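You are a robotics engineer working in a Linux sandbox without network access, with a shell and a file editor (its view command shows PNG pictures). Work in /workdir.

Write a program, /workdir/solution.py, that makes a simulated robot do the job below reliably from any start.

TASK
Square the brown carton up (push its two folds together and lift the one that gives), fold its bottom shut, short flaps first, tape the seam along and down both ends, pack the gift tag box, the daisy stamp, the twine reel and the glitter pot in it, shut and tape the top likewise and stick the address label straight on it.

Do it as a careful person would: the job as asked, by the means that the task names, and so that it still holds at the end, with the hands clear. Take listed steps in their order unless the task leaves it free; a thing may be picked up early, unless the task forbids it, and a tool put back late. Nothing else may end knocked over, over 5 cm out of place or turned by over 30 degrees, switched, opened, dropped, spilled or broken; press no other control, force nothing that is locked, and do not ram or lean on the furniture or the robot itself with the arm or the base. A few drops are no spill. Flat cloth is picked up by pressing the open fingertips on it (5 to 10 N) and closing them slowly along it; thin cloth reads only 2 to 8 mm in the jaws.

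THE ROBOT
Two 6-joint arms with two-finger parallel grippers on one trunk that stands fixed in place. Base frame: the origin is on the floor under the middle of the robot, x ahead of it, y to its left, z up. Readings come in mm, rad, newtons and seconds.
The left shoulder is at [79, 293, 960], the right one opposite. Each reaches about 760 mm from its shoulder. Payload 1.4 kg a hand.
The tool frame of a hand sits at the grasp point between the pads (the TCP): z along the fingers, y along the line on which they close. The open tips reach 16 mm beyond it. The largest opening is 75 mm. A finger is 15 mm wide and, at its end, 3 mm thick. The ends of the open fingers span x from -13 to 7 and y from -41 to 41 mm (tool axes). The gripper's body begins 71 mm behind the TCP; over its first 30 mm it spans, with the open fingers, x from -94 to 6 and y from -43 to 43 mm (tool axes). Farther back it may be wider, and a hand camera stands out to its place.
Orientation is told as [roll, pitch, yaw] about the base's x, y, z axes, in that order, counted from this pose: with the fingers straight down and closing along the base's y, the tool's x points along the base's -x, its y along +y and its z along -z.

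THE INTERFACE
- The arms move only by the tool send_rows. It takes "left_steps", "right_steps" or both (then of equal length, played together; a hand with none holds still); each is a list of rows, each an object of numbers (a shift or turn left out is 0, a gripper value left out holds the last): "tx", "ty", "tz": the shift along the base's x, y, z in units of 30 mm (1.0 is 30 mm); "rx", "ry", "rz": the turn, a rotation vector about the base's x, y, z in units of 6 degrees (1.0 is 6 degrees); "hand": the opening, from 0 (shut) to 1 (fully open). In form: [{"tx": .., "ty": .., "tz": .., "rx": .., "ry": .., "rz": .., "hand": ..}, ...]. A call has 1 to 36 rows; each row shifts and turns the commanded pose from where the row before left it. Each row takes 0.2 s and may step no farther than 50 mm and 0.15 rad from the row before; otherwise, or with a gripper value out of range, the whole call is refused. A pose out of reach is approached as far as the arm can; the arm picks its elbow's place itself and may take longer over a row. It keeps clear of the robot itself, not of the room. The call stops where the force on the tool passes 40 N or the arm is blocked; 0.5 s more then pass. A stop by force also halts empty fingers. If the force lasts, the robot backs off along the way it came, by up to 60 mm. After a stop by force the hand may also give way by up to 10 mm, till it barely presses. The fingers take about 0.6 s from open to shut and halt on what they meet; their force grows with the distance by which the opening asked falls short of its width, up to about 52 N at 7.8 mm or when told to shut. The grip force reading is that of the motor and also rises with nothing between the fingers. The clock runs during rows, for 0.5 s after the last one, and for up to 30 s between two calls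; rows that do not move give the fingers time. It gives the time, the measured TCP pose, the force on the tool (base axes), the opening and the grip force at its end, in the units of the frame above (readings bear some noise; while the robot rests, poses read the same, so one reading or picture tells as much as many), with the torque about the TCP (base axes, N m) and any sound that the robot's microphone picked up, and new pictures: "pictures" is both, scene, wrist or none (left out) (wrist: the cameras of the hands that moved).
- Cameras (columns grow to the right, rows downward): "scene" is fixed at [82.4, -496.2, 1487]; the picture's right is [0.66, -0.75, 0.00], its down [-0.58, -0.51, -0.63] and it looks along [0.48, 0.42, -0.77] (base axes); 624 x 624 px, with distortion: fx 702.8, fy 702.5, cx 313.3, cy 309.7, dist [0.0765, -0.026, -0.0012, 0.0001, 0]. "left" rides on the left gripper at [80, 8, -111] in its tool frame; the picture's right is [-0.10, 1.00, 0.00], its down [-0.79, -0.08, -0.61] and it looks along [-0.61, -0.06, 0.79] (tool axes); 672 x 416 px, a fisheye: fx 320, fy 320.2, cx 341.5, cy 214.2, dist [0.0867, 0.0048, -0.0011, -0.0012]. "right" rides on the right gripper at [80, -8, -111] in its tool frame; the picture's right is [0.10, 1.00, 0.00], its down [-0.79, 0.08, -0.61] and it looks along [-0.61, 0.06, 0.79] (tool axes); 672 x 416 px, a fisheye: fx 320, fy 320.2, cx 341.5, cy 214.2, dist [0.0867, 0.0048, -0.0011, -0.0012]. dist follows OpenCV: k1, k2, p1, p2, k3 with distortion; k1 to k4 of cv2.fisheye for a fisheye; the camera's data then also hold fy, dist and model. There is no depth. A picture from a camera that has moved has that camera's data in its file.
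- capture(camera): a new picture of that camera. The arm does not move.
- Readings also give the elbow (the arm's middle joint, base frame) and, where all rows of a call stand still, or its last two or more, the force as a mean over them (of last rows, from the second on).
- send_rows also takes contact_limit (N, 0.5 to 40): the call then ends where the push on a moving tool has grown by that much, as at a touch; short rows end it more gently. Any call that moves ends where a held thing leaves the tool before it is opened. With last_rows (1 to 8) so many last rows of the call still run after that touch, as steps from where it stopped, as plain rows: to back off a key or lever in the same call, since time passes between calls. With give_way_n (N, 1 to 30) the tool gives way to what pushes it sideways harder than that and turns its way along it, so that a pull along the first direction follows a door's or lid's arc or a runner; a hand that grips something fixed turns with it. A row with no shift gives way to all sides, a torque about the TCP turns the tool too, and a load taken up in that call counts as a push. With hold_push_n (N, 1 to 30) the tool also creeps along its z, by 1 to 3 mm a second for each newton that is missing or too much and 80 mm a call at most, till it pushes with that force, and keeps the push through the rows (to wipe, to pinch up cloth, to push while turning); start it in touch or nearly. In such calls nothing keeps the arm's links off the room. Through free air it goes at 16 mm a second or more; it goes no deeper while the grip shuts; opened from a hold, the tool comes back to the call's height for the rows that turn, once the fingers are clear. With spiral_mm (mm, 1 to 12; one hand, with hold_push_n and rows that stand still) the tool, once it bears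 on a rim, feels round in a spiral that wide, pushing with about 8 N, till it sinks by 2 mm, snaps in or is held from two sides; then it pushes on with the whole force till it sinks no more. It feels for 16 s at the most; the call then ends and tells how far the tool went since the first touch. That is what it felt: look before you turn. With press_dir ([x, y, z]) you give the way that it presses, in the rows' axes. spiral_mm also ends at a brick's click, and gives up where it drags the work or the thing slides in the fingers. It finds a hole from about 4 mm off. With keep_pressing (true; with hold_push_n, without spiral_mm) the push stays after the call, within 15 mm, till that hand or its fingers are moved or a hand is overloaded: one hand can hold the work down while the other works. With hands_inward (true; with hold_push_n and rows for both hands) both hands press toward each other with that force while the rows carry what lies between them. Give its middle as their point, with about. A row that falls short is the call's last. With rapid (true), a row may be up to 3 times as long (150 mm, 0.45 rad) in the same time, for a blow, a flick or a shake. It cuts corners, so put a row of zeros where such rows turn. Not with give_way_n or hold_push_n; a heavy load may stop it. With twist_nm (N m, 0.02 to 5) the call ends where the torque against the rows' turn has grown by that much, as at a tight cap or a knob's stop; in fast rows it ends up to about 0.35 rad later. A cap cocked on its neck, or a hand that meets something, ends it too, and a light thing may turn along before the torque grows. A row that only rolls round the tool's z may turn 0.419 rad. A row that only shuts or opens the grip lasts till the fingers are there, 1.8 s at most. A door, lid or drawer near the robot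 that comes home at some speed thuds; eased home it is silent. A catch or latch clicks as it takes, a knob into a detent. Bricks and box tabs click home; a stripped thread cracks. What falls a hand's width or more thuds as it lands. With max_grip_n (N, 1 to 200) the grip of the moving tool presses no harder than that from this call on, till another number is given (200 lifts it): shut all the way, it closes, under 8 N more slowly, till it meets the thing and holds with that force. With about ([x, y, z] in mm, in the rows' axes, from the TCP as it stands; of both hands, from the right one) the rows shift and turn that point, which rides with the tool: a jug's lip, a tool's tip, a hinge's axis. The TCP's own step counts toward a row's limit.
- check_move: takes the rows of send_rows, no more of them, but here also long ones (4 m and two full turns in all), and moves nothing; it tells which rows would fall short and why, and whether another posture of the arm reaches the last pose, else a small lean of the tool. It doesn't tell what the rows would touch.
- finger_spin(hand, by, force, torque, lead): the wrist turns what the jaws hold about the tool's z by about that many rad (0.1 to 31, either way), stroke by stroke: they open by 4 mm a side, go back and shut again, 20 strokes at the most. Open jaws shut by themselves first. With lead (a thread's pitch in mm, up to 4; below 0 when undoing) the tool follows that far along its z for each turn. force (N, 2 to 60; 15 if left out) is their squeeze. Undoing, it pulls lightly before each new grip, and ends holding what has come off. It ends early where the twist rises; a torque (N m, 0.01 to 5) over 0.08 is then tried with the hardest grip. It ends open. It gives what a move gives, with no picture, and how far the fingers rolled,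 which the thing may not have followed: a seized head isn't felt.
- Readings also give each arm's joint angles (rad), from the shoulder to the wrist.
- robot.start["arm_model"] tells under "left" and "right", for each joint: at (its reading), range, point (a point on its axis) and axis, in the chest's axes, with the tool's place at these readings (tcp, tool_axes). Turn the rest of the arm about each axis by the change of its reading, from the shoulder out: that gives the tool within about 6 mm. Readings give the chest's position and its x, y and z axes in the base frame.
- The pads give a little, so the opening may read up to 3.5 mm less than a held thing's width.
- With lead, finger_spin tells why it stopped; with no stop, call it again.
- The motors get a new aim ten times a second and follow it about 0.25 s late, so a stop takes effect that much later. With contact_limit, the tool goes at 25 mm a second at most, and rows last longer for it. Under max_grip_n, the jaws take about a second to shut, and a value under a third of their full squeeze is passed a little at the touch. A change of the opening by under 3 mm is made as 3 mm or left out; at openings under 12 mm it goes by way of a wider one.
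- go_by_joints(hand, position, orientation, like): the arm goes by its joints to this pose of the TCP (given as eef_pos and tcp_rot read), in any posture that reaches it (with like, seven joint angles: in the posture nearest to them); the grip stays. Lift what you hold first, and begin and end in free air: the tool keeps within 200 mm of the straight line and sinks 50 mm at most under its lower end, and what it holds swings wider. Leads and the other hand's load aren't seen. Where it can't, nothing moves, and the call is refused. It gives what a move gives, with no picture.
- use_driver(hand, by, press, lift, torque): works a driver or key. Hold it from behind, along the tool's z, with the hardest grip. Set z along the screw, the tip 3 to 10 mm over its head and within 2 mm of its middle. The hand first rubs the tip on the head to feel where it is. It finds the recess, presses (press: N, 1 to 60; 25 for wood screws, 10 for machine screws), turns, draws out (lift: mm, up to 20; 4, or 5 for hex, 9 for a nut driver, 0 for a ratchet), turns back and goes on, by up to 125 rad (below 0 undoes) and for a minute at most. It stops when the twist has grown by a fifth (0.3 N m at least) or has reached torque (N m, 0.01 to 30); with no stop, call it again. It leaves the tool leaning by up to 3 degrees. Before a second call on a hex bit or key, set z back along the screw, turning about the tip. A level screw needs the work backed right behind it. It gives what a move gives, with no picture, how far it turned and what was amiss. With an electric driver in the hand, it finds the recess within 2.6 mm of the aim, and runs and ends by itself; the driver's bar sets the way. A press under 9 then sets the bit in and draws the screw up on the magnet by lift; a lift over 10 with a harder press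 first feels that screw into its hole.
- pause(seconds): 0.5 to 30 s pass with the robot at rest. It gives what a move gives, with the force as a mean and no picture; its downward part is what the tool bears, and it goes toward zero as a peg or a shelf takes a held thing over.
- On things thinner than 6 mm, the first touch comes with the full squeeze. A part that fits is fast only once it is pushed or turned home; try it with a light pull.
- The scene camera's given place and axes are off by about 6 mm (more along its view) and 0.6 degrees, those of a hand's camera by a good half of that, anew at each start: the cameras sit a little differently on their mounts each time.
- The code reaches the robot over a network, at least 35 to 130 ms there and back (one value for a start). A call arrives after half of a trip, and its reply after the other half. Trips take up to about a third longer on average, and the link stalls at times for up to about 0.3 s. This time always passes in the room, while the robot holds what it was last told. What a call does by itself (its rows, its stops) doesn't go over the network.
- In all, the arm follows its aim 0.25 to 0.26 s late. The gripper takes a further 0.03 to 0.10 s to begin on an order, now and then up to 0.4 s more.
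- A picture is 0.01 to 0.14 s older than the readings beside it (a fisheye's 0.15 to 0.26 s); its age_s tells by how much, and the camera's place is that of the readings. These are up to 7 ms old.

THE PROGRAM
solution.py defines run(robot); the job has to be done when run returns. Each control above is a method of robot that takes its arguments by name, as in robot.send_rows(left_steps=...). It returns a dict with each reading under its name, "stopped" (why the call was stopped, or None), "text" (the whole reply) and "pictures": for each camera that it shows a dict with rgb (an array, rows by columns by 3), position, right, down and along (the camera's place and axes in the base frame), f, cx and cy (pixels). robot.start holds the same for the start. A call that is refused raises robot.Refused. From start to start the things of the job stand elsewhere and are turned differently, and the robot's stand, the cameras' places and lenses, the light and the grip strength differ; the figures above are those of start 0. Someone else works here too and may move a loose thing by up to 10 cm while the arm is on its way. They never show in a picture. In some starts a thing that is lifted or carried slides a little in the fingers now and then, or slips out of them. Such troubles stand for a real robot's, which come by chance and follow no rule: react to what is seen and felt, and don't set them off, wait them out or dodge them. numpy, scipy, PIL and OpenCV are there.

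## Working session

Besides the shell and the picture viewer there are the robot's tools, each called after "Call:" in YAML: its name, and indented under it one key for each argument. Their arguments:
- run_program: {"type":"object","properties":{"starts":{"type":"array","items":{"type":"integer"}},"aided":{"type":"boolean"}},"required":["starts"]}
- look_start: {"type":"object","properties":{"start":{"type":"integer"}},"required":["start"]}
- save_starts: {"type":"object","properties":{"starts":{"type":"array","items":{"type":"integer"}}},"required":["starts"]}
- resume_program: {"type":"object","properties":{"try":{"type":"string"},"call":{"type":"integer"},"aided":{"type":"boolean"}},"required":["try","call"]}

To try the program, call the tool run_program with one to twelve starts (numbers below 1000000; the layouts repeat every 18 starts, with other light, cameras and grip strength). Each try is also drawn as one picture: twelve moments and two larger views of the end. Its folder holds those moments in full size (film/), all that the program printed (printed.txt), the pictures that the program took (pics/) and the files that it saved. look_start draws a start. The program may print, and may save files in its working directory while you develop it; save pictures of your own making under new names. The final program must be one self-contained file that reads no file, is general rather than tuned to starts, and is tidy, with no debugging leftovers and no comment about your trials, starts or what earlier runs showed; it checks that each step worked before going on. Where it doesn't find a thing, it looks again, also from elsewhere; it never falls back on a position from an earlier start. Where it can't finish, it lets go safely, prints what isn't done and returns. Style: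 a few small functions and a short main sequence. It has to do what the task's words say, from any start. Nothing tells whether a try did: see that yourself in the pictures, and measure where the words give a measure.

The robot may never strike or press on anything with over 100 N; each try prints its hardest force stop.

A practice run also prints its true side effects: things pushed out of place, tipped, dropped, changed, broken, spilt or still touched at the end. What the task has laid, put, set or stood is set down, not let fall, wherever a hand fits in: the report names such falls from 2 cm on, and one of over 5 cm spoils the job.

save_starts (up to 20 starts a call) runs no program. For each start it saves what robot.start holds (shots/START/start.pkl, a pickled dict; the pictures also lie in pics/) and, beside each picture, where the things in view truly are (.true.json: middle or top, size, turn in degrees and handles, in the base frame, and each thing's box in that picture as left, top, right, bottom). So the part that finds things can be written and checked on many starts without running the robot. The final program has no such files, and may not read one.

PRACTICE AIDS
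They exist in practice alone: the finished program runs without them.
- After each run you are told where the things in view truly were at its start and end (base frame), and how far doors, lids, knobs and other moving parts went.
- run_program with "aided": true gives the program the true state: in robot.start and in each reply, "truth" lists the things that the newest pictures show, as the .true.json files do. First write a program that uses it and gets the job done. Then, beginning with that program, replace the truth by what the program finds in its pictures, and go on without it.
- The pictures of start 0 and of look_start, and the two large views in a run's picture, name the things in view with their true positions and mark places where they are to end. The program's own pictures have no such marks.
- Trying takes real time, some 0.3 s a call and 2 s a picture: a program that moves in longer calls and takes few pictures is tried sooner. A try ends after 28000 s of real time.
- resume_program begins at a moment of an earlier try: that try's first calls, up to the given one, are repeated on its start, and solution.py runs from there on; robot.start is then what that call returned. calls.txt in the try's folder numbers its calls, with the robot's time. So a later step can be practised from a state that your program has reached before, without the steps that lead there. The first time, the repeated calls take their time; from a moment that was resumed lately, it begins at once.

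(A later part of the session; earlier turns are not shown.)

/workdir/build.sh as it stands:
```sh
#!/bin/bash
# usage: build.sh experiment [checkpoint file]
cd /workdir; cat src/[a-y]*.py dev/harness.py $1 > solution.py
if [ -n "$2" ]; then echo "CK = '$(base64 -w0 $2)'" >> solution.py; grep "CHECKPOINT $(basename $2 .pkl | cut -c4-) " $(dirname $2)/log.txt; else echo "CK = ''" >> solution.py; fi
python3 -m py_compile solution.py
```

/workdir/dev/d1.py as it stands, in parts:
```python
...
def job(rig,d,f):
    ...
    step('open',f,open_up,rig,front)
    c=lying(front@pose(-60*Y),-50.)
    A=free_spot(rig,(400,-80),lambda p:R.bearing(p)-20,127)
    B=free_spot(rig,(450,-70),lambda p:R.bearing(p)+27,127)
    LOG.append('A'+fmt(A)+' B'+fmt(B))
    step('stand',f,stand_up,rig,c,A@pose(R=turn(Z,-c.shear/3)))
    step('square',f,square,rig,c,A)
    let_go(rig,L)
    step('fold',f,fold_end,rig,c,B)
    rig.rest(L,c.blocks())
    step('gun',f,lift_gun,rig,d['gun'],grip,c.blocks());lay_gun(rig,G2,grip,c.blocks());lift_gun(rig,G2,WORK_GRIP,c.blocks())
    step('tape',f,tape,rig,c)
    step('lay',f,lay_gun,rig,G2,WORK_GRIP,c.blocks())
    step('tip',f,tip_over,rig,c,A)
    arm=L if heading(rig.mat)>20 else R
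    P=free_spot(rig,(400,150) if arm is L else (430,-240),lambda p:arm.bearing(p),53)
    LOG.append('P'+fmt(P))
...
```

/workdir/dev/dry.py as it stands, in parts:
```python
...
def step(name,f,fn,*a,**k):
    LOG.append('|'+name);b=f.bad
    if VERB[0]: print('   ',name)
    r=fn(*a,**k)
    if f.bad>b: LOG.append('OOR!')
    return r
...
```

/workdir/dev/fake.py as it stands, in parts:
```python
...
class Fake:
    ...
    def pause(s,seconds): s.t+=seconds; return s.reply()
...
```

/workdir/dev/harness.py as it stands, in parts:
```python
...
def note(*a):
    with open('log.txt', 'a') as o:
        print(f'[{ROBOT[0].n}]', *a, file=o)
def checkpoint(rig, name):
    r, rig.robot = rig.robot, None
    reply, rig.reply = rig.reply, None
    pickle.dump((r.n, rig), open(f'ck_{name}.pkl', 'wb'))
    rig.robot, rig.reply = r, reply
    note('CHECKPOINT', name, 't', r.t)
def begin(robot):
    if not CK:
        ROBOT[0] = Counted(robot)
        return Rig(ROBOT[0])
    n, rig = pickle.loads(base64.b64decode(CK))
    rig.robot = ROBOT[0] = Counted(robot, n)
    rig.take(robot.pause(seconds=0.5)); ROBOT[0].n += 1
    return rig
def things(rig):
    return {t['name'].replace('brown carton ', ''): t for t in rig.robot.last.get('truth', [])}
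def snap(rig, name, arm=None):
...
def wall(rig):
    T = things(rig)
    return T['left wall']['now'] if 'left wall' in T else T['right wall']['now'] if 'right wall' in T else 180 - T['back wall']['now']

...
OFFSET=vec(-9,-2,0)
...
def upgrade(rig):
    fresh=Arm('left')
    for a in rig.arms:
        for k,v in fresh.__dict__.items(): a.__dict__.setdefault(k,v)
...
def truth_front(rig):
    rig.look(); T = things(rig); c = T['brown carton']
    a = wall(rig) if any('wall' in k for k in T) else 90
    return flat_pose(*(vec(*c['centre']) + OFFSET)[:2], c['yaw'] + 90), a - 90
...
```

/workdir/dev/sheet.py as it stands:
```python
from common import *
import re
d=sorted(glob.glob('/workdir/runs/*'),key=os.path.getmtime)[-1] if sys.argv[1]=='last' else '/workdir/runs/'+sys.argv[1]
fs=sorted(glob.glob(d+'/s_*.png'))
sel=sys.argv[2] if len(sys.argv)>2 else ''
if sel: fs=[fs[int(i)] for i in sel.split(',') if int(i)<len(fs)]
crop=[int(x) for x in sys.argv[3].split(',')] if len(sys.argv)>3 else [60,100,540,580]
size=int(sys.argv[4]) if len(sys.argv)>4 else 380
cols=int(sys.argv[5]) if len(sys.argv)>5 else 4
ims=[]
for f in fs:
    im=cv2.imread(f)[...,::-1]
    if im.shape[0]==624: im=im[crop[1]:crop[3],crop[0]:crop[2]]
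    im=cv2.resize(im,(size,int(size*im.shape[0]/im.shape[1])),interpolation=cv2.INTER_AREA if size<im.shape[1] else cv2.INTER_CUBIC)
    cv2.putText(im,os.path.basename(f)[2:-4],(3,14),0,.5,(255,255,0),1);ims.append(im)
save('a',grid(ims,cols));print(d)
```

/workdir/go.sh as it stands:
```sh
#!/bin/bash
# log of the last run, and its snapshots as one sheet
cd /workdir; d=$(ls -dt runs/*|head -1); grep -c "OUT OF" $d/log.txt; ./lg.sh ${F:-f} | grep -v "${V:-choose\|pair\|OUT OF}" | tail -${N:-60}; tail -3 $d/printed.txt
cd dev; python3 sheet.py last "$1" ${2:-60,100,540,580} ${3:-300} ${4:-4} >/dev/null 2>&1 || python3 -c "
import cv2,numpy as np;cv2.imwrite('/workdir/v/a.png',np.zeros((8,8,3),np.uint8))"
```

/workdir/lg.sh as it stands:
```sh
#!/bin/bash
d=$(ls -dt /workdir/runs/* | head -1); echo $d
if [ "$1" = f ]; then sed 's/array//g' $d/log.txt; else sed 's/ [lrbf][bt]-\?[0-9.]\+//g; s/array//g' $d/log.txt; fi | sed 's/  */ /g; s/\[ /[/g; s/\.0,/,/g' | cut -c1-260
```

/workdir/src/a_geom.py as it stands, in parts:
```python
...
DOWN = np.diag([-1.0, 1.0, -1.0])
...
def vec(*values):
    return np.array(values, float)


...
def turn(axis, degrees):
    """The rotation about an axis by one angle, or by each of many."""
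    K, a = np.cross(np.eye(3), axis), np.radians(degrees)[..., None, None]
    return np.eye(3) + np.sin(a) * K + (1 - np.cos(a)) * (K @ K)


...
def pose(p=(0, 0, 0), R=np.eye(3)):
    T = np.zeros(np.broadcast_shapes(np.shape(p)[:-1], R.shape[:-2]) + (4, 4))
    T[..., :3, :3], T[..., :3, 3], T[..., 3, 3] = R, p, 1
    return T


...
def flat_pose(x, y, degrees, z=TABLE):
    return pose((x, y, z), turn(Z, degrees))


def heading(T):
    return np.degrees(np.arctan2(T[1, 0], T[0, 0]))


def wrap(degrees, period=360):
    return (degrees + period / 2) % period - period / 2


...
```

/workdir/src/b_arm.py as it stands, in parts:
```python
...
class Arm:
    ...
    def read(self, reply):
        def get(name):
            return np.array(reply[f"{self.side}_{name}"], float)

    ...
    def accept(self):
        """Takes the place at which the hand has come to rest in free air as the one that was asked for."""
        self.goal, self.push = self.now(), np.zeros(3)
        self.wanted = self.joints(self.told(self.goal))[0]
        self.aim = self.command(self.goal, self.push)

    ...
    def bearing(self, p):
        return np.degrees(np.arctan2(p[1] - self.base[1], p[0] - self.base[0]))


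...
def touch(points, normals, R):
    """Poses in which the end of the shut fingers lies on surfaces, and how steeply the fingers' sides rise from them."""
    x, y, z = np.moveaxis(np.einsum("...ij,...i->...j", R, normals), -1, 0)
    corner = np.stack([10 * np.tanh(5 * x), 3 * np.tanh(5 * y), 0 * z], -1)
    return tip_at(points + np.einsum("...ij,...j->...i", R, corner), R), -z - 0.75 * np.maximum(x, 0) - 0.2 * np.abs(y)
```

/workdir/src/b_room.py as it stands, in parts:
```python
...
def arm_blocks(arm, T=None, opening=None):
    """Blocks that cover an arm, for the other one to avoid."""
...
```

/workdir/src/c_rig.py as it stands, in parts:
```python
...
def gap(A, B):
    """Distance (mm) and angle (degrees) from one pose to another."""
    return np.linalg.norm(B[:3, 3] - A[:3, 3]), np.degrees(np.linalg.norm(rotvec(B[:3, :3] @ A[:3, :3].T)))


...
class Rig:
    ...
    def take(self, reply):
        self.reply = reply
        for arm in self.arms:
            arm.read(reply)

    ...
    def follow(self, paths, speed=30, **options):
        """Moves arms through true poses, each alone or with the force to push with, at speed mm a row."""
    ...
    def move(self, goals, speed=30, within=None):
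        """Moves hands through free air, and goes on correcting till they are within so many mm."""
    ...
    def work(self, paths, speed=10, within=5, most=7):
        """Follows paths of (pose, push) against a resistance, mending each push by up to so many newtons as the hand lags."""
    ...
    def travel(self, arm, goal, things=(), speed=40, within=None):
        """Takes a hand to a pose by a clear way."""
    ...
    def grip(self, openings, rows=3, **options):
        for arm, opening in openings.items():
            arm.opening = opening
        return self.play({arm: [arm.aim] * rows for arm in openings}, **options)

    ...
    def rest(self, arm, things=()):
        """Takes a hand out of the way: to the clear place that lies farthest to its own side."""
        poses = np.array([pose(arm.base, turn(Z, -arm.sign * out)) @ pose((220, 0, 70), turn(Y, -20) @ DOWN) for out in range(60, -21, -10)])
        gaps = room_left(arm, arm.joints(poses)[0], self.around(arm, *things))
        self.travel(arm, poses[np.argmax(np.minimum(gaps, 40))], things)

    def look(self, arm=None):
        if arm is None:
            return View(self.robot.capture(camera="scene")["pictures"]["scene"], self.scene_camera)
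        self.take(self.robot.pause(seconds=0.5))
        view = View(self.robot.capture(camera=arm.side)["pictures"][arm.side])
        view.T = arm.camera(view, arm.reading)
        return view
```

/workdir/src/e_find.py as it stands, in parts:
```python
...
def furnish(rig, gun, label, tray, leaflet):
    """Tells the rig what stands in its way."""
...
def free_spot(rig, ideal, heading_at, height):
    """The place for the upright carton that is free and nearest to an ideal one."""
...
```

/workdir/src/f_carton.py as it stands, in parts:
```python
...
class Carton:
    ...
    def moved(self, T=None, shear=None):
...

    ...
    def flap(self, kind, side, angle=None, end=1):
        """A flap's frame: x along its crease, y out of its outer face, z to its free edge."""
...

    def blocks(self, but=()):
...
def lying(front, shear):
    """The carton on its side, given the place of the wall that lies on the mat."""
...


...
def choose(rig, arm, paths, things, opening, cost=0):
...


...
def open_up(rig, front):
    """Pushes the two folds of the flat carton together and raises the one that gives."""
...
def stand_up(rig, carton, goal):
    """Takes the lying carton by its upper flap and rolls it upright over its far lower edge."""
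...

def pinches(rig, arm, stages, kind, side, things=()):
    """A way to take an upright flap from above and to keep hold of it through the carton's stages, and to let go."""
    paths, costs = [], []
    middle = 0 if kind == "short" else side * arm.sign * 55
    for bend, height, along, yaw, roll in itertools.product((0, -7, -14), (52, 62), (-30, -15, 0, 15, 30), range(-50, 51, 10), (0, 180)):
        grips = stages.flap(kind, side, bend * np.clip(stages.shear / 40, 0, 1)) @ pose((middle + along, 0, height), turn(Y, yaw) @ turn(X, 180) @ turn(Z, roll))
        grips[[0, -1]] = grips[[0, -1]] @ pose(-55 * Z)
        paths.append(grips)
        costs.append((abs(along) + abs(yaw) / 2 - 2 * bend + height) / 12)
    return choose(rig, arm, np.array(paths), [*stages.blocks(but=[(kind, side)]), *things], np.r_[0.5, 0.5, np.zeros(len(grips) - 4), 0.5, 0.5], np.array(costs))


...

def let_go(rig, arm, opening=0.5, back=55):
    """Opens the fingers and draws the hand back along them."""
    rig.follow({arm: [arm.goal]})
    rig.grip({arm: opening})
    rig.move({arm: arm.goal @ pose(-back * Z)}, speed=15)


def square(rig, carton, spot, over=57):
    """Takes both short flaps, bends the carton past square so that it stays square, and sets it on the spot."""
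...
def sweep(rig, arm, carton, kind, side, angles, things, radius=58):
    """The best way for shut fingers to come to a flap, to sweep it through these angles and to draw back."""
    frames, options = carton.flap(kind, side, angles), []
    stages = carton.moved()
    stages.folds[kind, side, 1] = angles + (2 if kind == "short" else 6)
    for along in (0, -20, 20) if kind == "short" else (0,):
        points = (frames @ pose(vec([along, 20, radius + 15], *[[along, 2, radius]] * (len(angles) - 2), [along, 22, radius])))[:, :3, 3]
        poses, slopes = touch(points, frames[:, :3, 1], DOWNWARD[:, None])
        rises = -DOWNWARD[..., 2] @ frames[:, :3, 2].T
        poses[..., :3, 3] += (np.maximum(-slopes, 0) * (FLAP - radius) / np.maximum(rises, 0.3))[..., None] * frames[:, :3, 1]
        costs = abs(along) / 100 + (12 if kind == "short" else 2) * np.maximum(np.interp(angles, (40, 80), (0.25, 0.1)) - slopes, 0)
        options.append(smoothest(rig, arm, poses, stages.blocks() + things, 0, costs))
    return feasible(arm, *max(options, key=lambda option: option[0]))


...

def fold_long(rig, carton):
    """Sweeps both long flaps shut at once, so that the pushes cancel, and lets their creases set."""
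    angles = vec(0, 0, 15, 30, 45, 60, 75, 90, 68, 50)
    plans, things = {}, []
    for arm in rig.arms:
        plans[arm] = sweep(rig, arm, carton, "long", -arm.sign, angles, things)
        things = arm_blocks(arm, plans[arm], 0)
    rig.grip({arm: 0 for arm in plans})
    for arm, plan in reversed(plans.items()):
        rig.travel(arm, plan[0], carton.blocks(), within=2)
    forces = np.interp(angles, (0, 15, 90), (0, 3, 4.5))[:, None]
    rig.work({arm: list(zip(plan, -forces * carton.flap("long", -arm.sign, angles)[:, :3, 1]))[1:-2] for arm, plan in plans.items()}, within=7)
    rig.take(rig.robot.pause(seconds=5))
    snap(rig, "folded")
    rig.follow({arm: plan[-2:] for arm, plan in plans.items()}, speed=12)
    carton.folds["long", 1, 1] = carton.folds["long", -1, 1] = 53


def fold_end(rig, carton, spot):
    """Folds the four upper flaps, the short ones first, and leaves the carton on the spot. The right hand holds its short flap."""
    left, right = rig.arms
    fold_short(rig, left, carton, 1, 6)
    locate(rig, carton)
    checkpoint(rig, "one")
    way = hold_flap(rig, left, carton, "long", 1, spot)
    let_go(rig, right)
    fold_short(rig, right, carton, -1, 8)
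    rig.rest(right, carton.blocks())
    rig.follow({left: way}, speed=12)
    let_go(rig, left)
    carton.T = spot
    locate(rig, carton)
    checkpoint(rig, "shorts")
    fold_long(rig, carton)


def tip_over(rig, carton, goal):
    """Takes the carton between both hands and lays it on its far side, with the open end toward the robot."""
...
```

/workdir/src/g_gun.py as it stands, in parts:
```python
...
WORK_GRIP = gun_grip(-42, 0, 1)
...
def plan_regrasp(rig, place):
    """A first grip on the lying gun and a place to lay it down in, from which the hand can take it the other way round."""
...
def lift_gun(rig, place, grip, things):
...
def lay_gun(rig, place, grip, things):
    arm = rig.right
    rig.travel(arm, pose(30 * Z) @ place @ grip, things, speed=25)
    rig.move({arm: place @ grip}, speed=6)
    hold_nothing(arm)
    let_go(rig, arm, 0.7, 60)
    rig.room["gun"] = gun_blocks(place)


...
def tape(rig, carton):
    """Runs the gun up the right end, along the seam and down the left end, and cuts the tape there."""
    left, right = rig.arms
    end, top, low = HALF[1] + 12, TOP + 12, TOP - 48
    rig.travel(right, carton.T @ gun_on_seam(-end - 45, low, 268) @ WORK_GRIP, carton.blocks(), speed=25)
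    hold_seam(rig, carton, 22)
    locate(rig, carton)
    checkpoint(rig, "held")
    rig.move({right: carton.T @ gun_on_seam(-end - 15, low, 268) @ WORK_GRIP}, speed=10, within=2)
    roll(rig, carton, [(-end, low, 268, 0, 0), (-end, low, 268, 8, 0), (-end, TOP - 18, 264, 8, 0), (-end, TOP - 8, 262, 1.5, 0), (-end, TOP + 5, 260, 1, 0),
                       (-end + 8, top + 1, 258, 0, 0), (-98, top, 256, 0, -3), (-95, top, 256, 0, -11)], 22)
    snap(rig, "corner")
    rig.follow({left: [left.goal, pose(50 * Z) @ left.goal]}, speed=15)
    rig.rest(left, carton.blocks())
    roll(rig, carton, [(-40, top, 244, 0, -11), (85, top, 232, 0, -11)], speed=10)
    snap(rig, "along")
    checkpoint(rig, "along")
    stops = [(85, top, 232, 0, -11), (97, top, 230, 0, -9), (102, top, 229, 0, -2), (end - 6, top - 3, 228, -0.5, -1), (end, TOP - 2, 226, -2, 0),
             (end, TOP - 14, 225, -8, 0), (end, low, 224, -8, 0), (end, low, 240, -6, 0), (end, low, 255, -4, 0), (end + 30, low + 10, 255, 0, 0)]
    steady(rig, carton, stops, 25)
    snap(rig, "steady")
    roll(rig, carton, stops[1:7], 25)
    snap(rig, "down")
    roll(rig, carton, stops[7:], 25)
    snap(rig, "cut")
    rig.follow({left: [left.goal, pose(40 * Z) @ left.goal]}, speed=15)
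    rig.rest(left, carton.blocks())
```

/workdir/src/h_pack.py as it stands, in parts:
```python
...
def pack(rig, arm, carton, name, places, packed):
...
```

```bash
cd /workdir; cat >> dev/harness.py <<'E'
def locate_truth(rig, carton):
    rig.look(); T = things(rig); c = T['brown carton']; p = vec(*c['centre']) + OFFSET; old = carton.T
    if abs(old[2, 2]) > 0.7:
        h = heading(old) + wrap(c['yaw'] + 90 - heading(old), 180)
        shear = carton.shear if not any('wall' in k for k in T) else wall(rig) - 90
        if carton.folds['long', 1, -1] > 45 or carton.folds['short', 1, 1] > 45 and abs(shear) > 10: shear = 0
        carton.T = min([flat_pose(*p[:2], h, p[2]) @ pose(turn(Z, shear) @ X * 76.75 * s) for s in (1, -1)], key=lambda F: gap(F, old)[0]); carton.shear = shear
    else:
        h0 = np.degrees(np.arctan2(-old[0, 1], old[1, 1])); h = h0 + wrap(c['yaw'] + 90 - h0, 180)
        carton.T = pose((*p[:2], old[2, 3]), turn(Z, h - h0) @ old[:3, :3])
    note('locate', carton.T[:3, 3], 'h %.1f shear %.1f' % (heading(carton.T), carton.shear), 'moved %.1f %.1f' % gap(old, carton.T), 'tilt', c['tilt'])
if 'locate' not in globals(): locate = locate_truth
def truth_goods(rig):
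    rig.look(); T = things(rig)
    return {n: flat_pose(*(vec(*T[n]['centre']) + OFFSET)[:2], T[n]['yaw'], T[n]['foot_top_z'][0]) for n in GOODS if n in T}
def stage(rig, name):
    """Whether a stage has still to be run; saves a checkpoint before it."""
    done = rig.__dict__.setdefault('done', [])
    if name in done: return False
    checkpoint(rig, name); done.append(name)
    if name == STOP: raise SystemExit
    return True
E
cat > dev/e7.py <<'E'
STOP='pack'
def job(rig):
    L,R=rig.arms
    if stage(rig,'open'):
        L.accept();R.accept()
        rig.G=flat_pose(446,-527,0,769)
        furnish(rig,rig.G,flat_pose(570,103,0,815),flat_pose(371,123,0),flat_pose(659,-195,0))
        rig.A=free_spot(rig,(400,-80),lambda p:R.bearing(p)-20,127)
        rig.B=free_spot(rig,(450,-70),lambda p:R.bearing(p)+27,127)
        front,_=truth_front(rig)
        open_up(rig,front)
        rig.carton=c=lying(*truth_front(rig))
        stand_up(rig,c,rig.A@pose(R=turn(Z,-c.shear/3)))
        locate(rig,c)
    c=rig.carton
    if stage(rig,'square'):
        square(rig,c,rig.A)
        let_go(rig,L)
        locate(rig,c)
    if stage(rig,'fold'):
        fold_end(rig,c,rig.B)
        locate(rig,c)
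        rig.rest(L,c.blocks())
    if stage(rig,'gun'):
        rig.g1,rig.G2=plan_regrasp(rig,rig.G)
        lift_gun(rig,rig.G,rig.g1,c.blocks());lay_gun(rig,rig.G2,rig.g1,c.blocks());lift_gun(rig,rig.G2,WORK_GRIP,c.blocks())
    if stage(rig,'tape'):
        tape(rig,c)
        lay_gun(rig,rig.G2,WORK_GRIP,c.blocks())
        rig.rest(R,c.blocks())
        snap(rig,'taped');locate(rig,c)
    if stage(rig,'tip'):
        tip_over(rig,c,rig.A)
        locate(rig,c)
    if stage(rig,'stand'):
        rig.P=free_spot(rig,(430,-240),R.bearing,53)
        stand_up(rig,c,rig.P);locate(rig,c);snap(rig,'stood')
    if stage(rig,'pack'):
        rig.rest(R,c.blocks());rig.rest(L,c.blocks())
        places,packed=truth_goods(rig),{}
        for n in GOODS:
            pack(rig,R,c,n,places,packed);locate(rig,c);note(truth_goods(rig).get(n))
    stage(rig,'top')
def run(robot):
    rig=begin(robot); upgrade(rig)
    try: job(rig)
    except SystemExit: pass
    except Trouble as e: note('TROUBLE',e); snap(rig,'trouble')
E
sed -i 's/^    checkpoint(rig, "\(one\|shorts\|held\|along\)")$//' src/*.py; ./build.sh dev/e7.py runs/012_start16/ck_cal.pkl
```

```text
[56] CHECKPOINT cal t 74.8
```

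Call:
resume_program:
  try: "runs/012_start16"
  call: 56
  aided: true

```text
start 16: the program ran to its end; ended at 397 s after 192 calls; force stops 0; side effects: carton back bottom is still touched; order gun is still touched; order gun does not stay where it was left; picture: runs/058_start16/film.png
truly, at the start (base frame, mm): brown carton middle [425.0, -140.0, 742.0], turned -90.0 degrees; gift tag box middle [422.0, 160.0, 758.0], turned -90.0 degrees; brown carton inside top [380.0, -140.0, 818.0], turned -90.0 degrees; daisy stamp middle [338.0, 83.0, 756.0], turned -90.0 degrees; twine reel middle [338.0, 167.0, 761.0], turned -90.0 degrees; glitter pot middle [422.0, 75.0, 761.0], turned -90.0 degrees; address label middle [579.0, 105.0, 815.0], turned -90.0 degrees; brown carton left bottom flap middle [340.0, -110.0, 748.0], turned to 0.0 degrees (shut 90.0, open 0.0); brown carton front bottom flap middle [336.0, -140.0, 742.0], turned to 0.0 degrees (shut 90.0, open 0.0); picking tray middle [380.0, 125.0, 746.0], turned -90.0 degrees; brown carton left wall middle [425.0, -110.0, 748.0], turned to 2.0 degrees (shut 90.0, open 0.0); brown carton back bottom flap middle [336.0, -290.0, 751.0], turned to 0.0 degrees (shut 90.0, open 0.0); brown carton left top flap middle [510.0, -110.0, 748.0], turned to 0.0 degrees (shut 90.0, open 0.0); brown carton back wall middle [425.0, -290.0, 751.0], turned to 178.0 degrees (shut 90.0, open 0.0); brown carton front top flap middle [514.0, -140.0, 742.0], turned to 0.0 degrees (shut 90.0, open 0.0); brown carton right bottom flap middle [340.0, -320.0, 744.0], turned to -0.0 degrees (shut 90.0, open 0.0)
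truly, at the end (base frame, mm): brown carton middle [474.0, -148.0, 866.0], turned -29.0 degrees; gift tag box middle [422.0, 161.0, 758.0], turned -90.0 degrees; brown carton inside top [511.0, -81.0, 911.0], turned -29.0 degrees; daisy stamp middle [338.0, 84.0, 756.0], turned -90.0 degrees; twine reel middle [338.0, 168.0, 761.0], turned -90.0 degrees; glitter pot middle [422.0, 76.0, 761.0], turned -90.0 degrees; address label middle [579.0, 105.0, 815.0], turned -90.0 degrees; brown carton back bottom flap middle [536.0, -50.0, 924.0], turned to 79.2 degrees (shut 90.0, open 0.0); brown carton left bottom flap middle [453.0, -51.0, 913.0], turned to 90.0 degrees (shut 90.0, open 0.0); blue tape gun middle [688.0, -187.0, 999.0], turned 154.0 degrees; brown carton front bottom flap middle [476.0, -144.0, 955.0], turned to 8.0 degrees (shut 90.0, open 0.0); brown carton right bottom flap middle [575.0, -115.0, 913.0], turned to 90.0 degrees (shut 90.0, open 0.0); brown carton back wall middle [554.0, -17.0, 866.0], turned to 92.6 degrees (shut 90.0, open 0.0); brown carton left wall middle [421.0, -31.0, 866.0], turned to 87.4 degrees (shut 90.0, open 0.0); brown carton right wall middle [607.0, -134.0, 866.0], turned to 87.4 degrees (shut 90.0, open 0.0); brown carton back top flap middle [554.0, -17.0, 778.0], turned to 0.6 degrees (shut 90.0, open 0.0)
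truly, parts that move: brown carton left bottom flap turns from 90 (shut) to 0 (open) degrees: 0 at the start, -4 to 144.1 on the way, 90 at the end; brown carton front bottom flap turns from 90 (shut) to 0 (open) degrees: 0 at the start, -2.8 to 23.7 on the way, 8 at the end; brown carton left wall turns from 90 (shut) to 0 (open) degrees: 2 at the start, 2 to 135 on the way, 87.4 at the end; brown carton back bottom flap turns from 90 (shut) to 0 (open) degrees: 0 at the start, -12 to 90.3 on the way, 79.2 at the end; brown carton left top flap turns from 90 (shut) to 0 (open) degrees: 0 at the start, -0.7 to 0 on the way, -0.6 at the end; brown carton back wall turns from 90 (shut) to 0 (open) degrees: 178 at the start, 45 to 178 on the way, 92.6 at the end; brown carton front top flap turns from 90 (shut) to 0 (open) degrees: 0 at the start, -0.5 to 2.9 on the way, -0.2 at the end; brown carton right bottom flap turns from 90 (shut) to 0 (open) degrees: -0 at the start, -4.3 to 150.4 on the way, 90 at the end
```

```bash
cd /workdir; V="choose\|smooth\| l \[\| r \[" N=70 ./go.sh "" 100,60,560,520 250 5
```

```text
0
/workdir/runs/058_start16
[57] CHECKPOINT open t 0
[65] open None ([425, -134, 742.0], -90, 0) lb0.0 rb-0.0 bb0.0 rt-0.0 lt0.0 rw3.1 lw3.1 bw176.9 | L [414.9 -27.6 741. ] [-4.8 27.5 11.3] R [416.8 -403.7 746.7] [0.5 -24.7 -1.1]
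[67] open None ([427, -135, 742.0], -89, 0) lb0.0 rb-0.0 bb0.0 fb0.0 lt0.0 rt-0.0 lw36.7 rw36.7 bw143.3 | L [414.8 -29.7 741.9] [-2.3 15.5 11.2] R [420.4 -373.7 827.5] [-1. -11.8 2.3]
[69] open None ([426, -137, 742.0], -89, 0) lb0.0 rb-0.0 bb0.0 fb0.0 lt0.0 rt-0.0 lw48.5 rw48.5 bw131.5 | L [413.8 -29.4 743. ] [0.8 6.5 -3.6] R [420.6 -354.7 850.3] [0.1 -6. 0.6]
[71] open None ([427, -200, 747.0], -89, 3) lb0.0 rb-0.0 bb0.0 lt0.0 rt-0.0 bt0.0 lw101.3 rw101.3 bw78.7 | L [413.4 -92.8 749.8] [0.1 1.6 0. ] R [418.5 -296. 888.4] [0.3 -2.2 -0.3]
[73] open None ([426, -203, 742.0], -90, 0) lb0.0 rb-0.0 fb0.1 lt0.0 rt-0.0 ft0.0 lw43.8 rw43.8 | L [413.2 -94.1 750.8] [-0.2 0.4 0.8] R [415. -480.2 800. ] [-2.2 2.2 0.6]
[84] pinched ([418, -174, 783.0], -92, 21) bb-12 rb-0 fb0 lb0 bt-0 rt1 bw164 rw16 lw16 | L [339.7 -290.6 865.6] [0.9 -0.9 -1.5] R [174.6 -499.4 1019.2] [2.5 -1.3 1. ]
[88] locate [434.5 -108. 866. ] h 23.0 shear -54.4 moved 21.0 0.7 tilt 90
[88] CHECKPOINT square t 141.3
[99] over ([352, -155, 875.0], -103, 91) rb-4 lb-4 fb0 bb-0 rt1 lt-1 rw135 lw135 bw45 | L [443.3 3.9 972.7] [-6.4 5.3 -3.2] R [400.8 -212.8 965.5] [2.1 1.6 -3. ]
[104] locate [411. -113.2 867. ] h 11.0 shear -2.9 moved 4.1 2.7 tilt 90
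[104] CHECKPOINT fold t 168.5
[139] folded ([346, -122, 866.0], -79, 90) lb144 rb0 fb-1 bb-0 lt-1 ft-0 lw87 rw87 bw93 | L [398. -48.2 870.8] [-0.2 -0.9 1.2] R [447.1 -214.9 960.4] [-1.2 -0.4 14.8]
[141] locate [412.9 -111.9 866. ] h 11.0 shear -2.7 moved 2.5 0.0 tilt 90
[183] folded ([354, -129, 866.0], -79, 90) rb150 bb1 lb87 fb-1 rt1 ft1 rw91 bw89 lw91 | L [483.2 -61.3 970. ] [1.4 1.3 16.9] R [430.3 -180.8 865.8] [-4.3 0.1 1.1]
[190] locate [447. -128.5 866. ] h 50.0 shear -2.6 moved 4.1 1.3 tilt 90
[215] folded ([481, -137, 883.0], -22, 96) fb8 lb100 bb85 rb90 ft-0 lt-1 lw87 bw93 rw87 | L [467.8 -112.4 910.4] [-0.2 -0.9 6. ] R [433.7 -135.9 923.7] [-2.1 0. 1.3]
[217] locate [501.2 -82.6 866. ] h 61.0 shear -2.6 moved 71.1 11.0 tilt 90
[218] CHECKPOINT gun t 332.5
[218] regrasp [96, 96, 96, 96, 94, 94, 94, 93, 91, 91, 91, 90]
[234] CHECKPOINT tape t 369.4
[247] TROUBLE a hand was stopped at work: stopped in row 5 (left hand): the arm was blocked (hand on something outside); the commanded pose is now the measured one
[248] trouble ([474, -148, 866.0], -29, 90) bb79 lb90 fb8 rb90 bt1 bw93 lw87 rw87 | L [497.9 -73.6 926.9] [1.7 -0.6 3.4] R [676.7 -157.2 1042.5] [0.2 0.3 -2.7]
```

View /workdir/v/a.png

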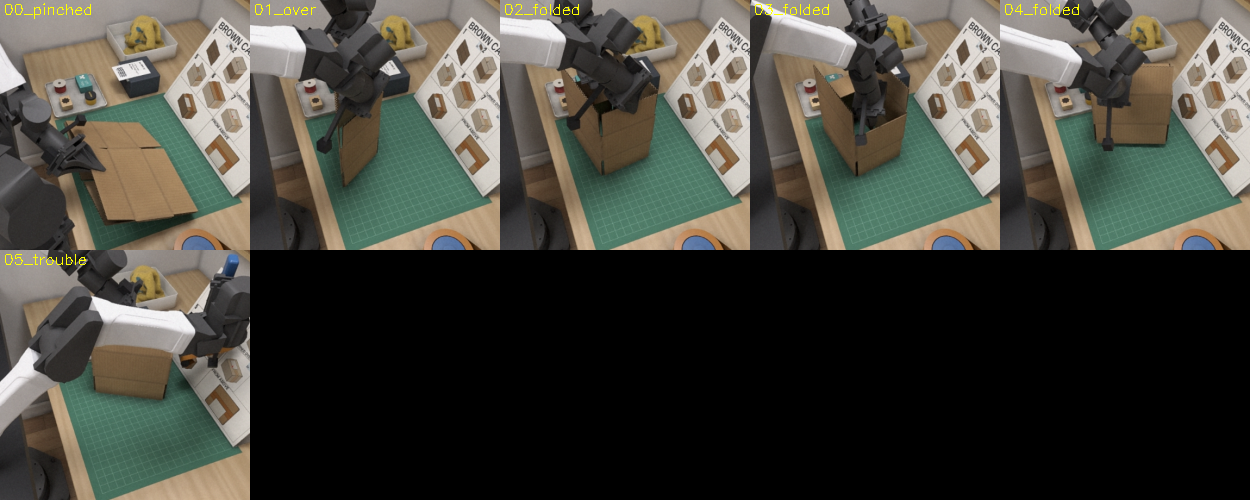

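```bash
cd /workdir; ./lg.sh f | sed -n '/^\[190\]/,/^\[217\]/p' | cut -c1-230; ./lg.sh f | grep -m6 "choose"; ./lg.sh f | sed -n '/^\[234\]/,$p'; grep -A14 "^234 " runs/058_start16/trace.txt | cut -c1-200
```

```text
[190] locate [447. -128.5 866. ] h 50.0 shear -2.6 moved 4.1 1.3 tilt 90
[190] smooth left 6.0 [9.3 6.6 7.5 8. 8.2 8. 7.5 6.4 7.8 10.3] along [31.6 -80.6 -50. 31.6 -80.6 -50. ] cam [-85.7 -1.8 -51.4]
[190] smooth right 5.6 [10.1 7.2 8.2 8.2 8.1 8.5 8.6 7.9 8.6 10.6] along [41.9 64.1 -64.3 41.9 64.1 -64.3] cam [-30.5 -56.7 -76.5]
[196] [403, -183, 866.0] -40.0 90 rb92 lb87 lw87 l [-0.6 1.2 5.3] [0. 0. 0.] r [-0.6 -0. -3.1] [0. 0. 0.]
[198] [403, -181, 866.0] -41.0 90 fb8 bb8 rb90 lb87 lw88 l [-4.5 -3.7 3.7] [-2.7 -1.9 0.1] r [2.3 1.3 2.7] [2.5 2.5 -0.9]
[201] [406, -177, 867.0] -42.0 90 fb24 bb31 lb87 rb90 lw88 l [-2.2 0.6 0. ] [-5. -4.2 -0.7] r [-4.4 0.7 -5.5] [4.3 5.1 -1. ]
[204] [481, -162, 866.0] -18.0 90 fb8 lb87 bb23 rb90 lw88 l [13.3 6.4 2.3] [-0.9 0.4 -1.4] r [-5.3 -5.6 -2.3] [1.3 2.4 -2.1]
[207] [486, -160, 866.0] -19.0 90 fb9 lb87 bb27 rb90 lw88 l [-1.9 0.3 -6.5] [0.7 0.5 -3.4] r [2.7 0.9 5. ] [0.1 0.7 -1. ]
[210] [489, -152, 867.0] -19.0 90 fb8 lb87 bb44 rb90 lw88 l [-6.3 1.4 -7.6] [0.5 0.8 -6. ] r [2.8 0.6 2.9] [0.2 0.6 -0.6]
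[213] [482, -137, 882.0] -22.0 96 fb8 lb99 bb84 rb90 lw87 l [0.8 -5.4 14.3] [-0.9 1.5 -6.4] r [2.1 0.6 2.6] [0.4 0.4 -0.8]
[215] folded ([481, -137, 883.0], -22, 96) fb8 lb100 bb85 rb90 ft-0 lt-1 lw87 bw93 rw87 | L [467.8 -112.4 910.4] [-0.2 -0.9 6. ] R [433.7 -135.9 923.7] [-2.1 0. 1.3]
[217] locate [501.2 -82.6 866. ] h 61.0 shear -2.6 moved 71.1 11.0 tilt 90
[58] choose right 13 of 17 mark 6.0 cost 3.0 along [25.5 -16.8 -95.2] cam [4.3 98.6 -16.2]
[58] choose left 5 of 238 mark 1.5 cost 2.2 along [25. -43.3 -86.6] cam [-96.7 -5.8 -25. ]
[75] choose left 8 of 792 mark 3.8 cost 6.7 along [52.7 -76.6 -36.9] cam [62.8 64.3 -43.9]
[75] choose right 5 of 792 mark 0.5 cost 5.0 along [69.6 -17.4 -69.6] cam [-12.3 -98.5 12.3]
[88] choose left 22 of 660 mark 2.2 cost 7.6 along [42.7 -26.1 -86.6] cam [-73.9 45.1 -50. ]
[88] choose right 68 of 660 mark 5.3 cost 7.2 along [54.9 -33.5 -76.6] cam [-65.4 39.9 -64.3]
[234] CHECKPOINT tape t 369.4
[236] choose left 5 of 9 mark 6.3 cost 1.0 along [61.8 -34.3 -70.7] cam [-61.8 34.3 -70.7]
[242] [470, -147, 866.0] -29.0 90 bb56 lb90 fb8 rb90 lw87 l [1.7 -0.8 4.2] [0.4 -0.5 -1.5]
[245] [469, -148, 866.0] -29.0 90 bb74 lb90 fb8 rb90 lw87 l [0.4 -5.6 8. ] [0.4 -1.4 -4.2]
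[246] [469, -148, 866.0] -29.0 90 bb90 lb90 fb8 rb90 lw87 l [1. -3.4 1.7] [0.2 -1.7 -7.6]
[247] TROUBLE a hand was stopped at work: stopped in row 5 (left hand): the arm was blocked (hand on something outside); the commanded pose is now the measured one
[248] trouble ([474, -148, 866.0], -29, 90) bb79 lb90 fb8 rb90 bt1 bw93 lw87 rw87 | L [497.9 -73.6 926.9] [1.7 -0.6 3.4] R [676.7 -157.2 1042.5] [0.2 0.3 -2.7]
234 t=369.4 send_rows [('right_steps', 3)] stopped=None R [405.2, -507.8, 788.8] F[-3.9, 2.2, -4.6] w21.8 
235 t=377.9 send_rows [('right_steps', 36)] stopped=None R [686.1, -317.5, 996.9] F[3.2, -1.5, -2.7] w21.8 
236 t=380.5 send_rows [('right_steps', 10)] stopped=None R [693.7, -175.3, 1055.2] F[-5.5, 0.0, -4.6] w21.8 
237 t=382.2 send_rows [('left_steps', 3)] stopped=None L [291.8, 338.0, 1032.2] F[-0.9, 0.0, -0.5] w75.1 
238 t=386.7 send_rows [('left_steps', 19)] stopped=None L [485.4, -73.7, 1007.6] F[-6.0, 6.6, -3.3] w75.1 
239 t=387.6 send_rows [('left_steps', 1)] stopped=None L [488.4, -76.0, 1009.4] F[-1.6, 1.5, -0.1] w75.1 
240 t=389.1 send_rows [('left_steps', 4)] stopped=None L [484.8, -73.0, 966.2] F[-1.4, 1.2, 0.5] w75.1 
241 t=390.0 send_rows [('left_steps', 1)] stopped=None L [485.0, -73.0, 966.3] F[-0.4, -0.2, 2.5] w75.1 
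242 t=391.0 send_rows [('left_steps', 1)] stopped=None L [486.2, -75.0, 967.6] F[-2.0, 1.7, 0.0] w75.1 
243 t=392.0 send_rows [('left_steps', 2)] stopped=None L [484.5, -69.1, 947.6] F[3.3, -2.1, 6.2] w75.1 
244 t=392.9 send_rows [('left_steps', 1)] stopped=None L [486.4, -69.8, 946.9] F[-3.2, 3.4, 3.8] w75.1 
245 t=393.8 send_rows [('left_steps', 1)] stopped=None L [486.7, -70.7, 947.5] F[1.2, -0.6, 4.9] w75.1 
246 t=394.8 send_rows [('left_steps', 2)] stopped=None L [485.1, -72.5, 936.1] F[0.8, 0.2, 11.9] w75.1 
247 t=397.0 send_rows [('left_steps', 5)] stopped=stopped in row 5 (left hand): the arm was blocked (hand on something outside); the commanded pose is now the measured one L [495.3, -74.3, 943.6] F[1.
248 t=397.0 capture [('camera', 'scene')] stopped=None  
```

```bash
cd /workdir; python3 - <<'E'
s=open('src/f_carton.py').read()
a=s.index('def fold_long'); b=s.index('def fold_end')
new='''def fold_long(rig, carton):
    """Sweeps both long flaps shut at once, so that the pushes cancel. The right hand's open fingers keep the carton from turning."""
    left, right = rig.arms
    angles = vec(0, 0, 15, 30, 45, 60, 75, 90, 68, 50)
    frames, stages = carton.flap("long", -1, angles), carton.moved()
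    stages.folds["long", -1, 1] = angles + 6
    points = (frames @ pose(vec([0, 20, 65], *[[0, 2, 58]] * 8, [0, 22, 58])))[:, :3, 3]
    leans = vec(*[np.interp(angles, (0, 90), ends) for ends in itertools.product((55, 62, 70), (25, 35, 45, 55))])
    paths = touch(points, frames[:, :3, 1], carton.T[:3, :3] @ turn(Y, -leans) @ DOWN)[0]
    plans = {right: choose(rig, right, paths, stages.blocks(), 1)}
    plans[left] = sweep(rig, left, carton, "long", 1, angles, arm_blocks(right, plans[right], 1))
    rig.grip({left: 0, right: 1})
    for arm, plan in plans.items():
        rig.travel(arm, plan[0], carton.blocks(), within=2)
    forces = np.interp(angles, (0, 15, 90), (0, 3.5, 5))[:, None]
    rig.work({arm: list(zip(plan, -forces * carton.flap("long", -arm.sign, angles)[:, :3, 1]))[1:-2] for arm, plan in plans.items()}, within=7, most=4)
    rig.take(rig.robot.pause(seconds=5))
    snap(rig, "folded")
    rig.follow({arm: plan[-2:] for arm, plan in plans.items()}, speed=12)
    carton.folds["long", 1, 1] = carton.folds["long", -1, 1] = 53


'''
s=s[:a]+new+s[b:]
s=s.replace("(12 if kind == \"short\" else 2) * np.maximum","12 * np.maximum")
s=s.replace('''    carton.T = spot
    locate(rig, carton)

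    fold_long(rig, carton)
''','''    carton.T = spot
    locate(rig, carton)
''')
s=s.replace('''    locate(rig, carton)

    way =''','''    locate(rig, carton)
    way =''')
open('src/f_carton.py','w').write(s)
s=open('src/g_gun.py').read()
s=s.replace('''    locate(rig, carton)

''','''    locate(rig, carton)
''').replace('''    snap(rig, "along")

''','''    snap(rig, "along")
''')
open('src/g_gun.py','w').write(s)
s=open('dev/e7.py').read()
s=s.replace('''        fold_end(rig,c,rig.B)
''','''        fold_end(rig,c,rig.B)
    if stage(rig,'long'):
        fold_long(rig,c)
''')
open('dev/e7.py','w').write(s)
s=open('dev/d1.py').read()
s=s.replace("step('fold',f,fold_end,rig,c,B)","step('fold',f,fold_end,rig,c,B);step('long',f,fold_long,rig,c)")
open('dev/d1.py','w').write(s)
E
cd dev; python3 d1.py 16,4 | sed 's/|tip.*|drag//'; cd ..; ./build.sh dev/e7.py runs/058_start16/ck_fold.pkl
```

```text
4 |regrasp r93 |open r-1! l-1! A(437,-125,5) B(482,-120,50) |stand r2 |square l4 r6 |fold l85 l6 r85 |long r8 l94 |gun |tape l6 l4 |lay  r10 |fold l87 l9 r86 |long r7 l94 |tape l6 l5 OOR! t1043 cpu27
16 |regrasp r96 |open r3 l2 A(414,-110,8) B(449,-125,51) |stand l3 |square l4 r6 |fold l86 l10 r85 |long r7 l94 |gun |tape l7 l5 |lay  r10 |fold l87 l11 r87 |long r7 l94 |tape l7 l5 OOR! t1023 cpu28
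[104] CHECKPOINT fold t 168.5
```

Call:
resume_program:
  try: "runs/058_start16"
  call: 104
  aided: true

```text
start 16: the program ran to its end; ended at 303 s after 92 calls; force stops 0; side effects: none; picture: runs/059_start16/film.png
truly, at the start (base frame, mm): brown carton middle [425.0, -140.0, 742.0], turned -90.0 degrees; gift tag box middle [422.0, 160.0, 758.0], turned -90.0 degrees; brown carton inside top [380.0, -140.0, 818.0], turned -90.0 degrees; daisy stamp middle [338.0, 83.0, 756.0], turned -90.0 degrees; twine reel middle [338.0, 167.0, 761.0], turned -90.0 degrees; glitter pot middle [422.0, 75.0, 761.0], turned -90.0 degrees; address label middle [579.0, 105.0, 815.0], turned -90.0 degrees; brown carton left bottom flap middle [340.0, -110.0, 748.0], turned to 0.0 degrees (shut 90.0, open 0.0); brown carton front bottom flap middle [336.0, -140.0, 742.0], turned to 0.0 degrees (shut 90.0, open 0.0); picking tray middle [380.0, 125.0, 746.0], turned -90.0 degrees; brown carton left wall middle [425.0, -110.0, 748.0], turned to 2.0 degrees (shut 90.0, open 0.0); brown carton back bottom flap middle [336.0, -290.0, 751.0], turned to 0.0 degrees (shut 90.0, open 0.0); brown carton left top flap middle [510.0, -110.0, 748.0], turned to 0.0 degrees (shut 90.0, open 0.0); brown carton back wall middle [425.0, -290.0, 751.0], turned to 178.0 degrees (shut 90.0, open 0.0); brown carton front top flap middle [514.0, -140.0, 742.0], turned to 0.0 degrees (shut 90.0, open 0.0); brown carton right bottom flap middle [340.0, -320.0, 744.0], turned to -0.0 degrees (shut 90.0, open 0.0)
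truly, at the end (base frame, mm): brown carton middle [438.0, -201.0, 866.0], turned -32.0 degrees; gift tag box middle [422.0, 161.0, 758.0], turned -90.0 degrees; brown carton inside top [479.0, -136.0, 911.0], turned -32.0 degrees; daisy stamp middle [338.0, 84.0, 756.0], turned -90.0 degrees; twine reel middle [338.0, 168.0, 761.0], turned -90.0 degrees; glitter pot middle [422.0, 76.0, 761.0], turned -90.0 degrees; address label middle [579.0, 105.0, 815.0], turned -90.0 degrees; brown carton front bottom flap middle [438.0, -202.0, 955.0], turned to -1.1 degrees (shut 90.0, open 0.0); brown carton back bottom flap middle [527.0, -74.0, 955.0], turned to -1.7 degrees (shut 90.0, open 0.0); brown carton left bottom flap middle [423.0, -103.0, 914.0], turned to 88.4 degrees (shut 90.0, open 0.0); brown carton right bottom flap middle [541.0, -173.0, 915.0], turned to 87.1 degrees (shut 90.0, open 0.0); brown carton left wall middle [392.0, -81.0, 866.0], turned to 87.4 degrees (shut 90.0, open 0.0); brown carton back wall middle [526.0, -75.0, 866.0], turned to 92.6 degrees (shut 90.0, open 0.0); brown carton front top flap middle [439.0, -201.0, 778.0], turned to 1.3 degrees (shut 90.0, open 0.0); brown carton right wall middle [573.0, -195.0, 866.0], turned to 87.4 degrees (shut 90.0, open 0.0); brown carton left top flap middle [392.0, -81.0, 782.0], turned to -0.6 degrees (shut 90.0, open 0.0)
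truly, parts that move: brown carton left bottom flap turns from 90 (shut) to 0 (open) degrees: 0 at the start, -4 to 147.5 on the way, 88.4 at the end; brown carton front bottom flap turns from 90 (shut) to 0 (open) degrees: 0 at the start, -3.3 to 0.1 on the way, -1.1 at the end; brown carton left wall turns from 90 (shut) to 0 (open) degrees: 2 at the start, 2 to 135 on the way, 87.4 at the end; brown carton back bottom flap turns from 90 (shut) to 0 (open) degrees: 0 at the start, -12 to 2.4 on the way, -1.7 at the end; brown carton left top flap turns from 90 (shut) to 0 (open) degrees: 0 at the start, -0.7 to 0 on the way, -0.6 at the end; brown carton back wall turns from 90 (shut) to 0 (open) degrees: 178 at the start, 45 to 178 on the way, 92.6 at the end; brown carton front top flap turns from 90 (shut) to 0 (open) degrees: 0 at the start, -0.5 to 3.1 on the way, 1.3 at the end; brown carton right bottom flap turns from 90 (shut) to 0 (open) degrees: -0 at the start, -4.3 to 144.9 on the way, 87.1 at the end
```

```bash
cd /workdir; ./go.sh "" 100,60,560,520 250 5 >/dev/null; ./lg.sh | sed -n '/CHECKPOINT long/,$p' | grep -v "choose\|smooth" | cut -c1-200
```

```text
[191] CHECKPOINT long t 290.5
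[195] TROUBLE the left arm was stopped on its way: stopped in row 5 (left hand): the held thing left the tool; the commanded pose is now the measured one
[196] trouble ([438, -201, 866.0], -32, 90) lw87 bw93 rw87 | L [470.1 -47. 1056.4] [-0.1 -0.4 0. ] R [383.4 -202.6 974.7] [0.5 -0.7 0. ]
```

View /workdir/v/a.png

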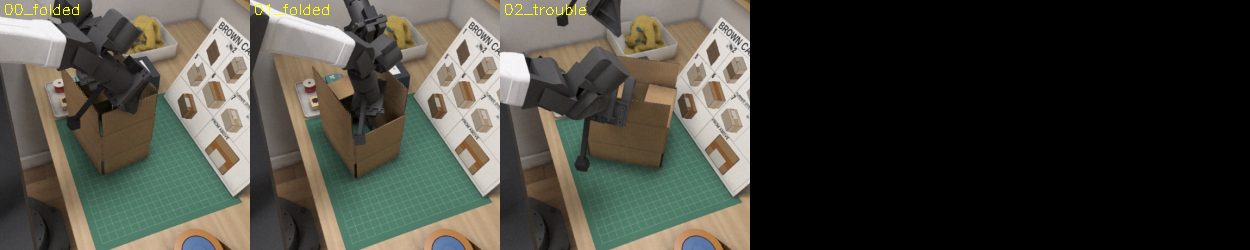

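```bash
cd /workdir; python3 - <<'E'
s=open('src/f_carton.py').read()
s=s.replace('''        grips[[0, -1]] = grips[[0, -1]] @ pose(-55 * Z)
''','''        grips[[0, -1]] = lifted(grips[[0, -1]])
''')
s=s.replace('''def pinches(''','''def lifted(T):
    return pose(40 * Z) @ T @ pose(-20 * Z)


def pinches(''')
s=s.replace('''def let_go(rig, arm, opening=0.5, back=55):
    """Opens the fingers and draws the hand back along them."""
    rig.follow({arm: [arm.goal]})
    rig.grip({arm: opening})
    rig.move({arm: arm.goal @ pose(-back * Z)}, speed=15)
''','''def let_go(rig, arm, opening=0.5):
    rig.follow({arm: [arm.goal]})
    rig.grip({arm: opening})
    rig.move({arm: lifted(arm.goal)}, speed=15, within=4)
''')
open('src/f_carton.py','w').write(s)
s=open('src/g_gun.py').read()
s=s.replace("let_go(rig, arm, 0.7, 60)","let_go(rig, arm, 0.7)")
open('src/g_gun.py','w').write(s)
E
cd dev; python3 d1.py 16,4 | sed 's/|tip.*|drag//'; cd ..; ./build.sh dev/e7.py runs/058_start16/ck_fold.pkl
```

```text
4 |regrasp r93 |open r-1! l-1! A(437,-125,5) B(482,-120,50) |stand r2 |square l5 r6 |fold l85 l3 r85 |long r8 l94 |gun |tape l6 l4 |lay  r10 |fold l87 l8 r86 |long r7 l94 |tape l6 l5 OOR! t1047 cpu29
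16 |regrasp r96 |open r3 l2 A(414,-110,8) B(449,-125,51) |stand l3 |square l4 r6 |fold l86 l8 r85 |long r7 l94 |gun |tape l7 l5 |lay  r10 |fold l87 l10 r87 |long r7 l94 |tape l7 l5 OOR! t1031 cpu29
[104] CHECKPOINT fold t 168.5
```

Call:
resume_program:
  try: "runs/058_start16"
  call: 104
  aided: true

```text
start 16: the program ran to its end; ended at 262 s after 73 calls; force stops 0; side effects: carton back bottom is still touched; carton right bottom is still touched; picture: runs/060_start16/film.png
truly, at the start (base frame, mm): brown carton middle [425.0, -140.0, 742.0], turned -90.0 degrees; gift tag box middle [422.0, 160.0, 758.0], turned -90.0 degrees; brown carton inside top [380.0, -140.0, 818.0], turned -90.0 degrees; daisy stamp middle [338.0, 83.0, 756.0], turned -90.0 degrees; twine reel middle [338.0, 167.0, 761.0], turned -90.0 degrees; glitter pot middle [422.0, 75.0, 761.0], turned -90.0 degrees; address label middle [579.0, 105.0, 815.0], turned -90.0 degrees; brown carton left bottom flap middle [340.0, -110.0, 748.0], turned to 0.0 degrees (shut 90.0, open 0.0); brown carton front bottom flap middle [336.0, -140.0, 742.0], turned to 0.0 degrees (shut 90.0, open 0.0); picking tray middle [380.0, 125.0, 746.0], turned -90.0 degrees; brown carton left wall middle [425.0, -110.0, 748.0], turned to 2.0 degrees (shut 90.0, open 0.0); brown carton back bottom flap middle [336.0, -290.0, 751.0], turned to 0.0 degrees (shut 90.0, open 0.0); brown carton left top flap middle [510.0, -110.0, 748.0], turned to 0.0 degrees (shut 90.0, open 0.0); brown carton back wall middle [425.0, -290.0, 751.0], turned to 178.0 degrees (shut 90.0, open 0.0); brown carton front top flap middle [514.0, -140.0, 742.0], turned to 0.0 degrees (shut 90.0, open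 0.0); brown carton right bottom flap middle [340.0, -320.0, 744.0], turned to -0.0 degrees (shut 90.0, open 0.0)
truly, at the end (base frame, mm): brown carton middle [355.0, -127.0, 867.0], turned -80.0 degrees; gift tag box middle [422.0, 161.0, 758.0], turned -90.0 degrees; brown carton inside top [431.0, -114.0, 912.0], turned -80.0 degrees; daisy stamp middle [338.0, 84.0, 756.0], turned -90.0 degrees; twine reel middle [338.0, 168.0, 761.0], turned -90.0 degrees; glitter pot middle [422.0, 76.0, 761.0], turned -90.0 degrees; address label middle [579.0, 105.0, 815.0], turned -90.0 degrees; brown carton right bottom flap middle [444.0, -190.0, 891.0], turned to 128.8 degrees (shut 90.0, open 0.0); brown carton back bottom flap middle [506.0, -102.0, 956.0], turned to 1.0 degrees (shut 90.0, open 0.0); brown carton right wall middle [449.0, -220.0, 868.0], turned to 89.4 degrees (shut 90.0, open 0.0); brown carton left bottom flap middle [419.0, -47.0, 915.0], turned to 87.8 degrees (shut 90.0, open 0.0); brown carton back wall middle [507.0, -102.0, 868.0], turned to 90.6 degrees (shut 90.0, open 0.0); brown carton front bottom flap middle [354.0, -127.0, 956.0], turned to -1.4 degrees (shut 90.0, open 0.0); brown carton right top flap middle [450.0, -220.0, 783.0], turned to 0.8 degrees (shut 90.0, open 0.0); brown carton left wall middle [413.0, -9.0, 867.0], turned to 89.4 degrees (shut 90.0, open 0.0); brown carton front top flap middle [356.0, -127.0, 778.0], turned to 0.1 degrees (shut 90.0, open 0.0)
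truly, parts that move: brown carton left bottom flap turns from 90 (shut) to 0 (open) degrees: 0 at the start, 0 to 146.3 on the way, 87.8 at the end; brown carton front bottom flap turns from 90 (shut) to 0 (open) degrees: 0 at the start, -2.8 to 0.1 on the way, -1.4 at the end; brown carton left wall turns from 90 (shut) to 0 (open) degrees: 2 at the start, 2 to 89.4 on the way, 89.4 at the end; brown carton back bottom flap turns from 90 (shut) to 0 (open) degrees: 0 at the start, -0.5 to 1 on the way, 1 at the end; brown carton left top flap turns from 90 (shut) to 0 (open) degrees: 0 at the start, -0.7 to 0 on the way, -0.6 at the end; brown carton back wall turns from 90 (shut) to 0 (open) degrees: 178 at the start, 90.6 to 178 on the way, 90.6 at the end; brown carton front top flap turns from 90 (shut) to 0 (open) degrees: 0 at the start, -1 to 0.1 on the way, 0.1 at the end; brown carton right bottom flap turns from 90 (shut) to 0 (open) degrees: -0 at the start, -0 to 129.3 on the way, 128.8 at the end
```

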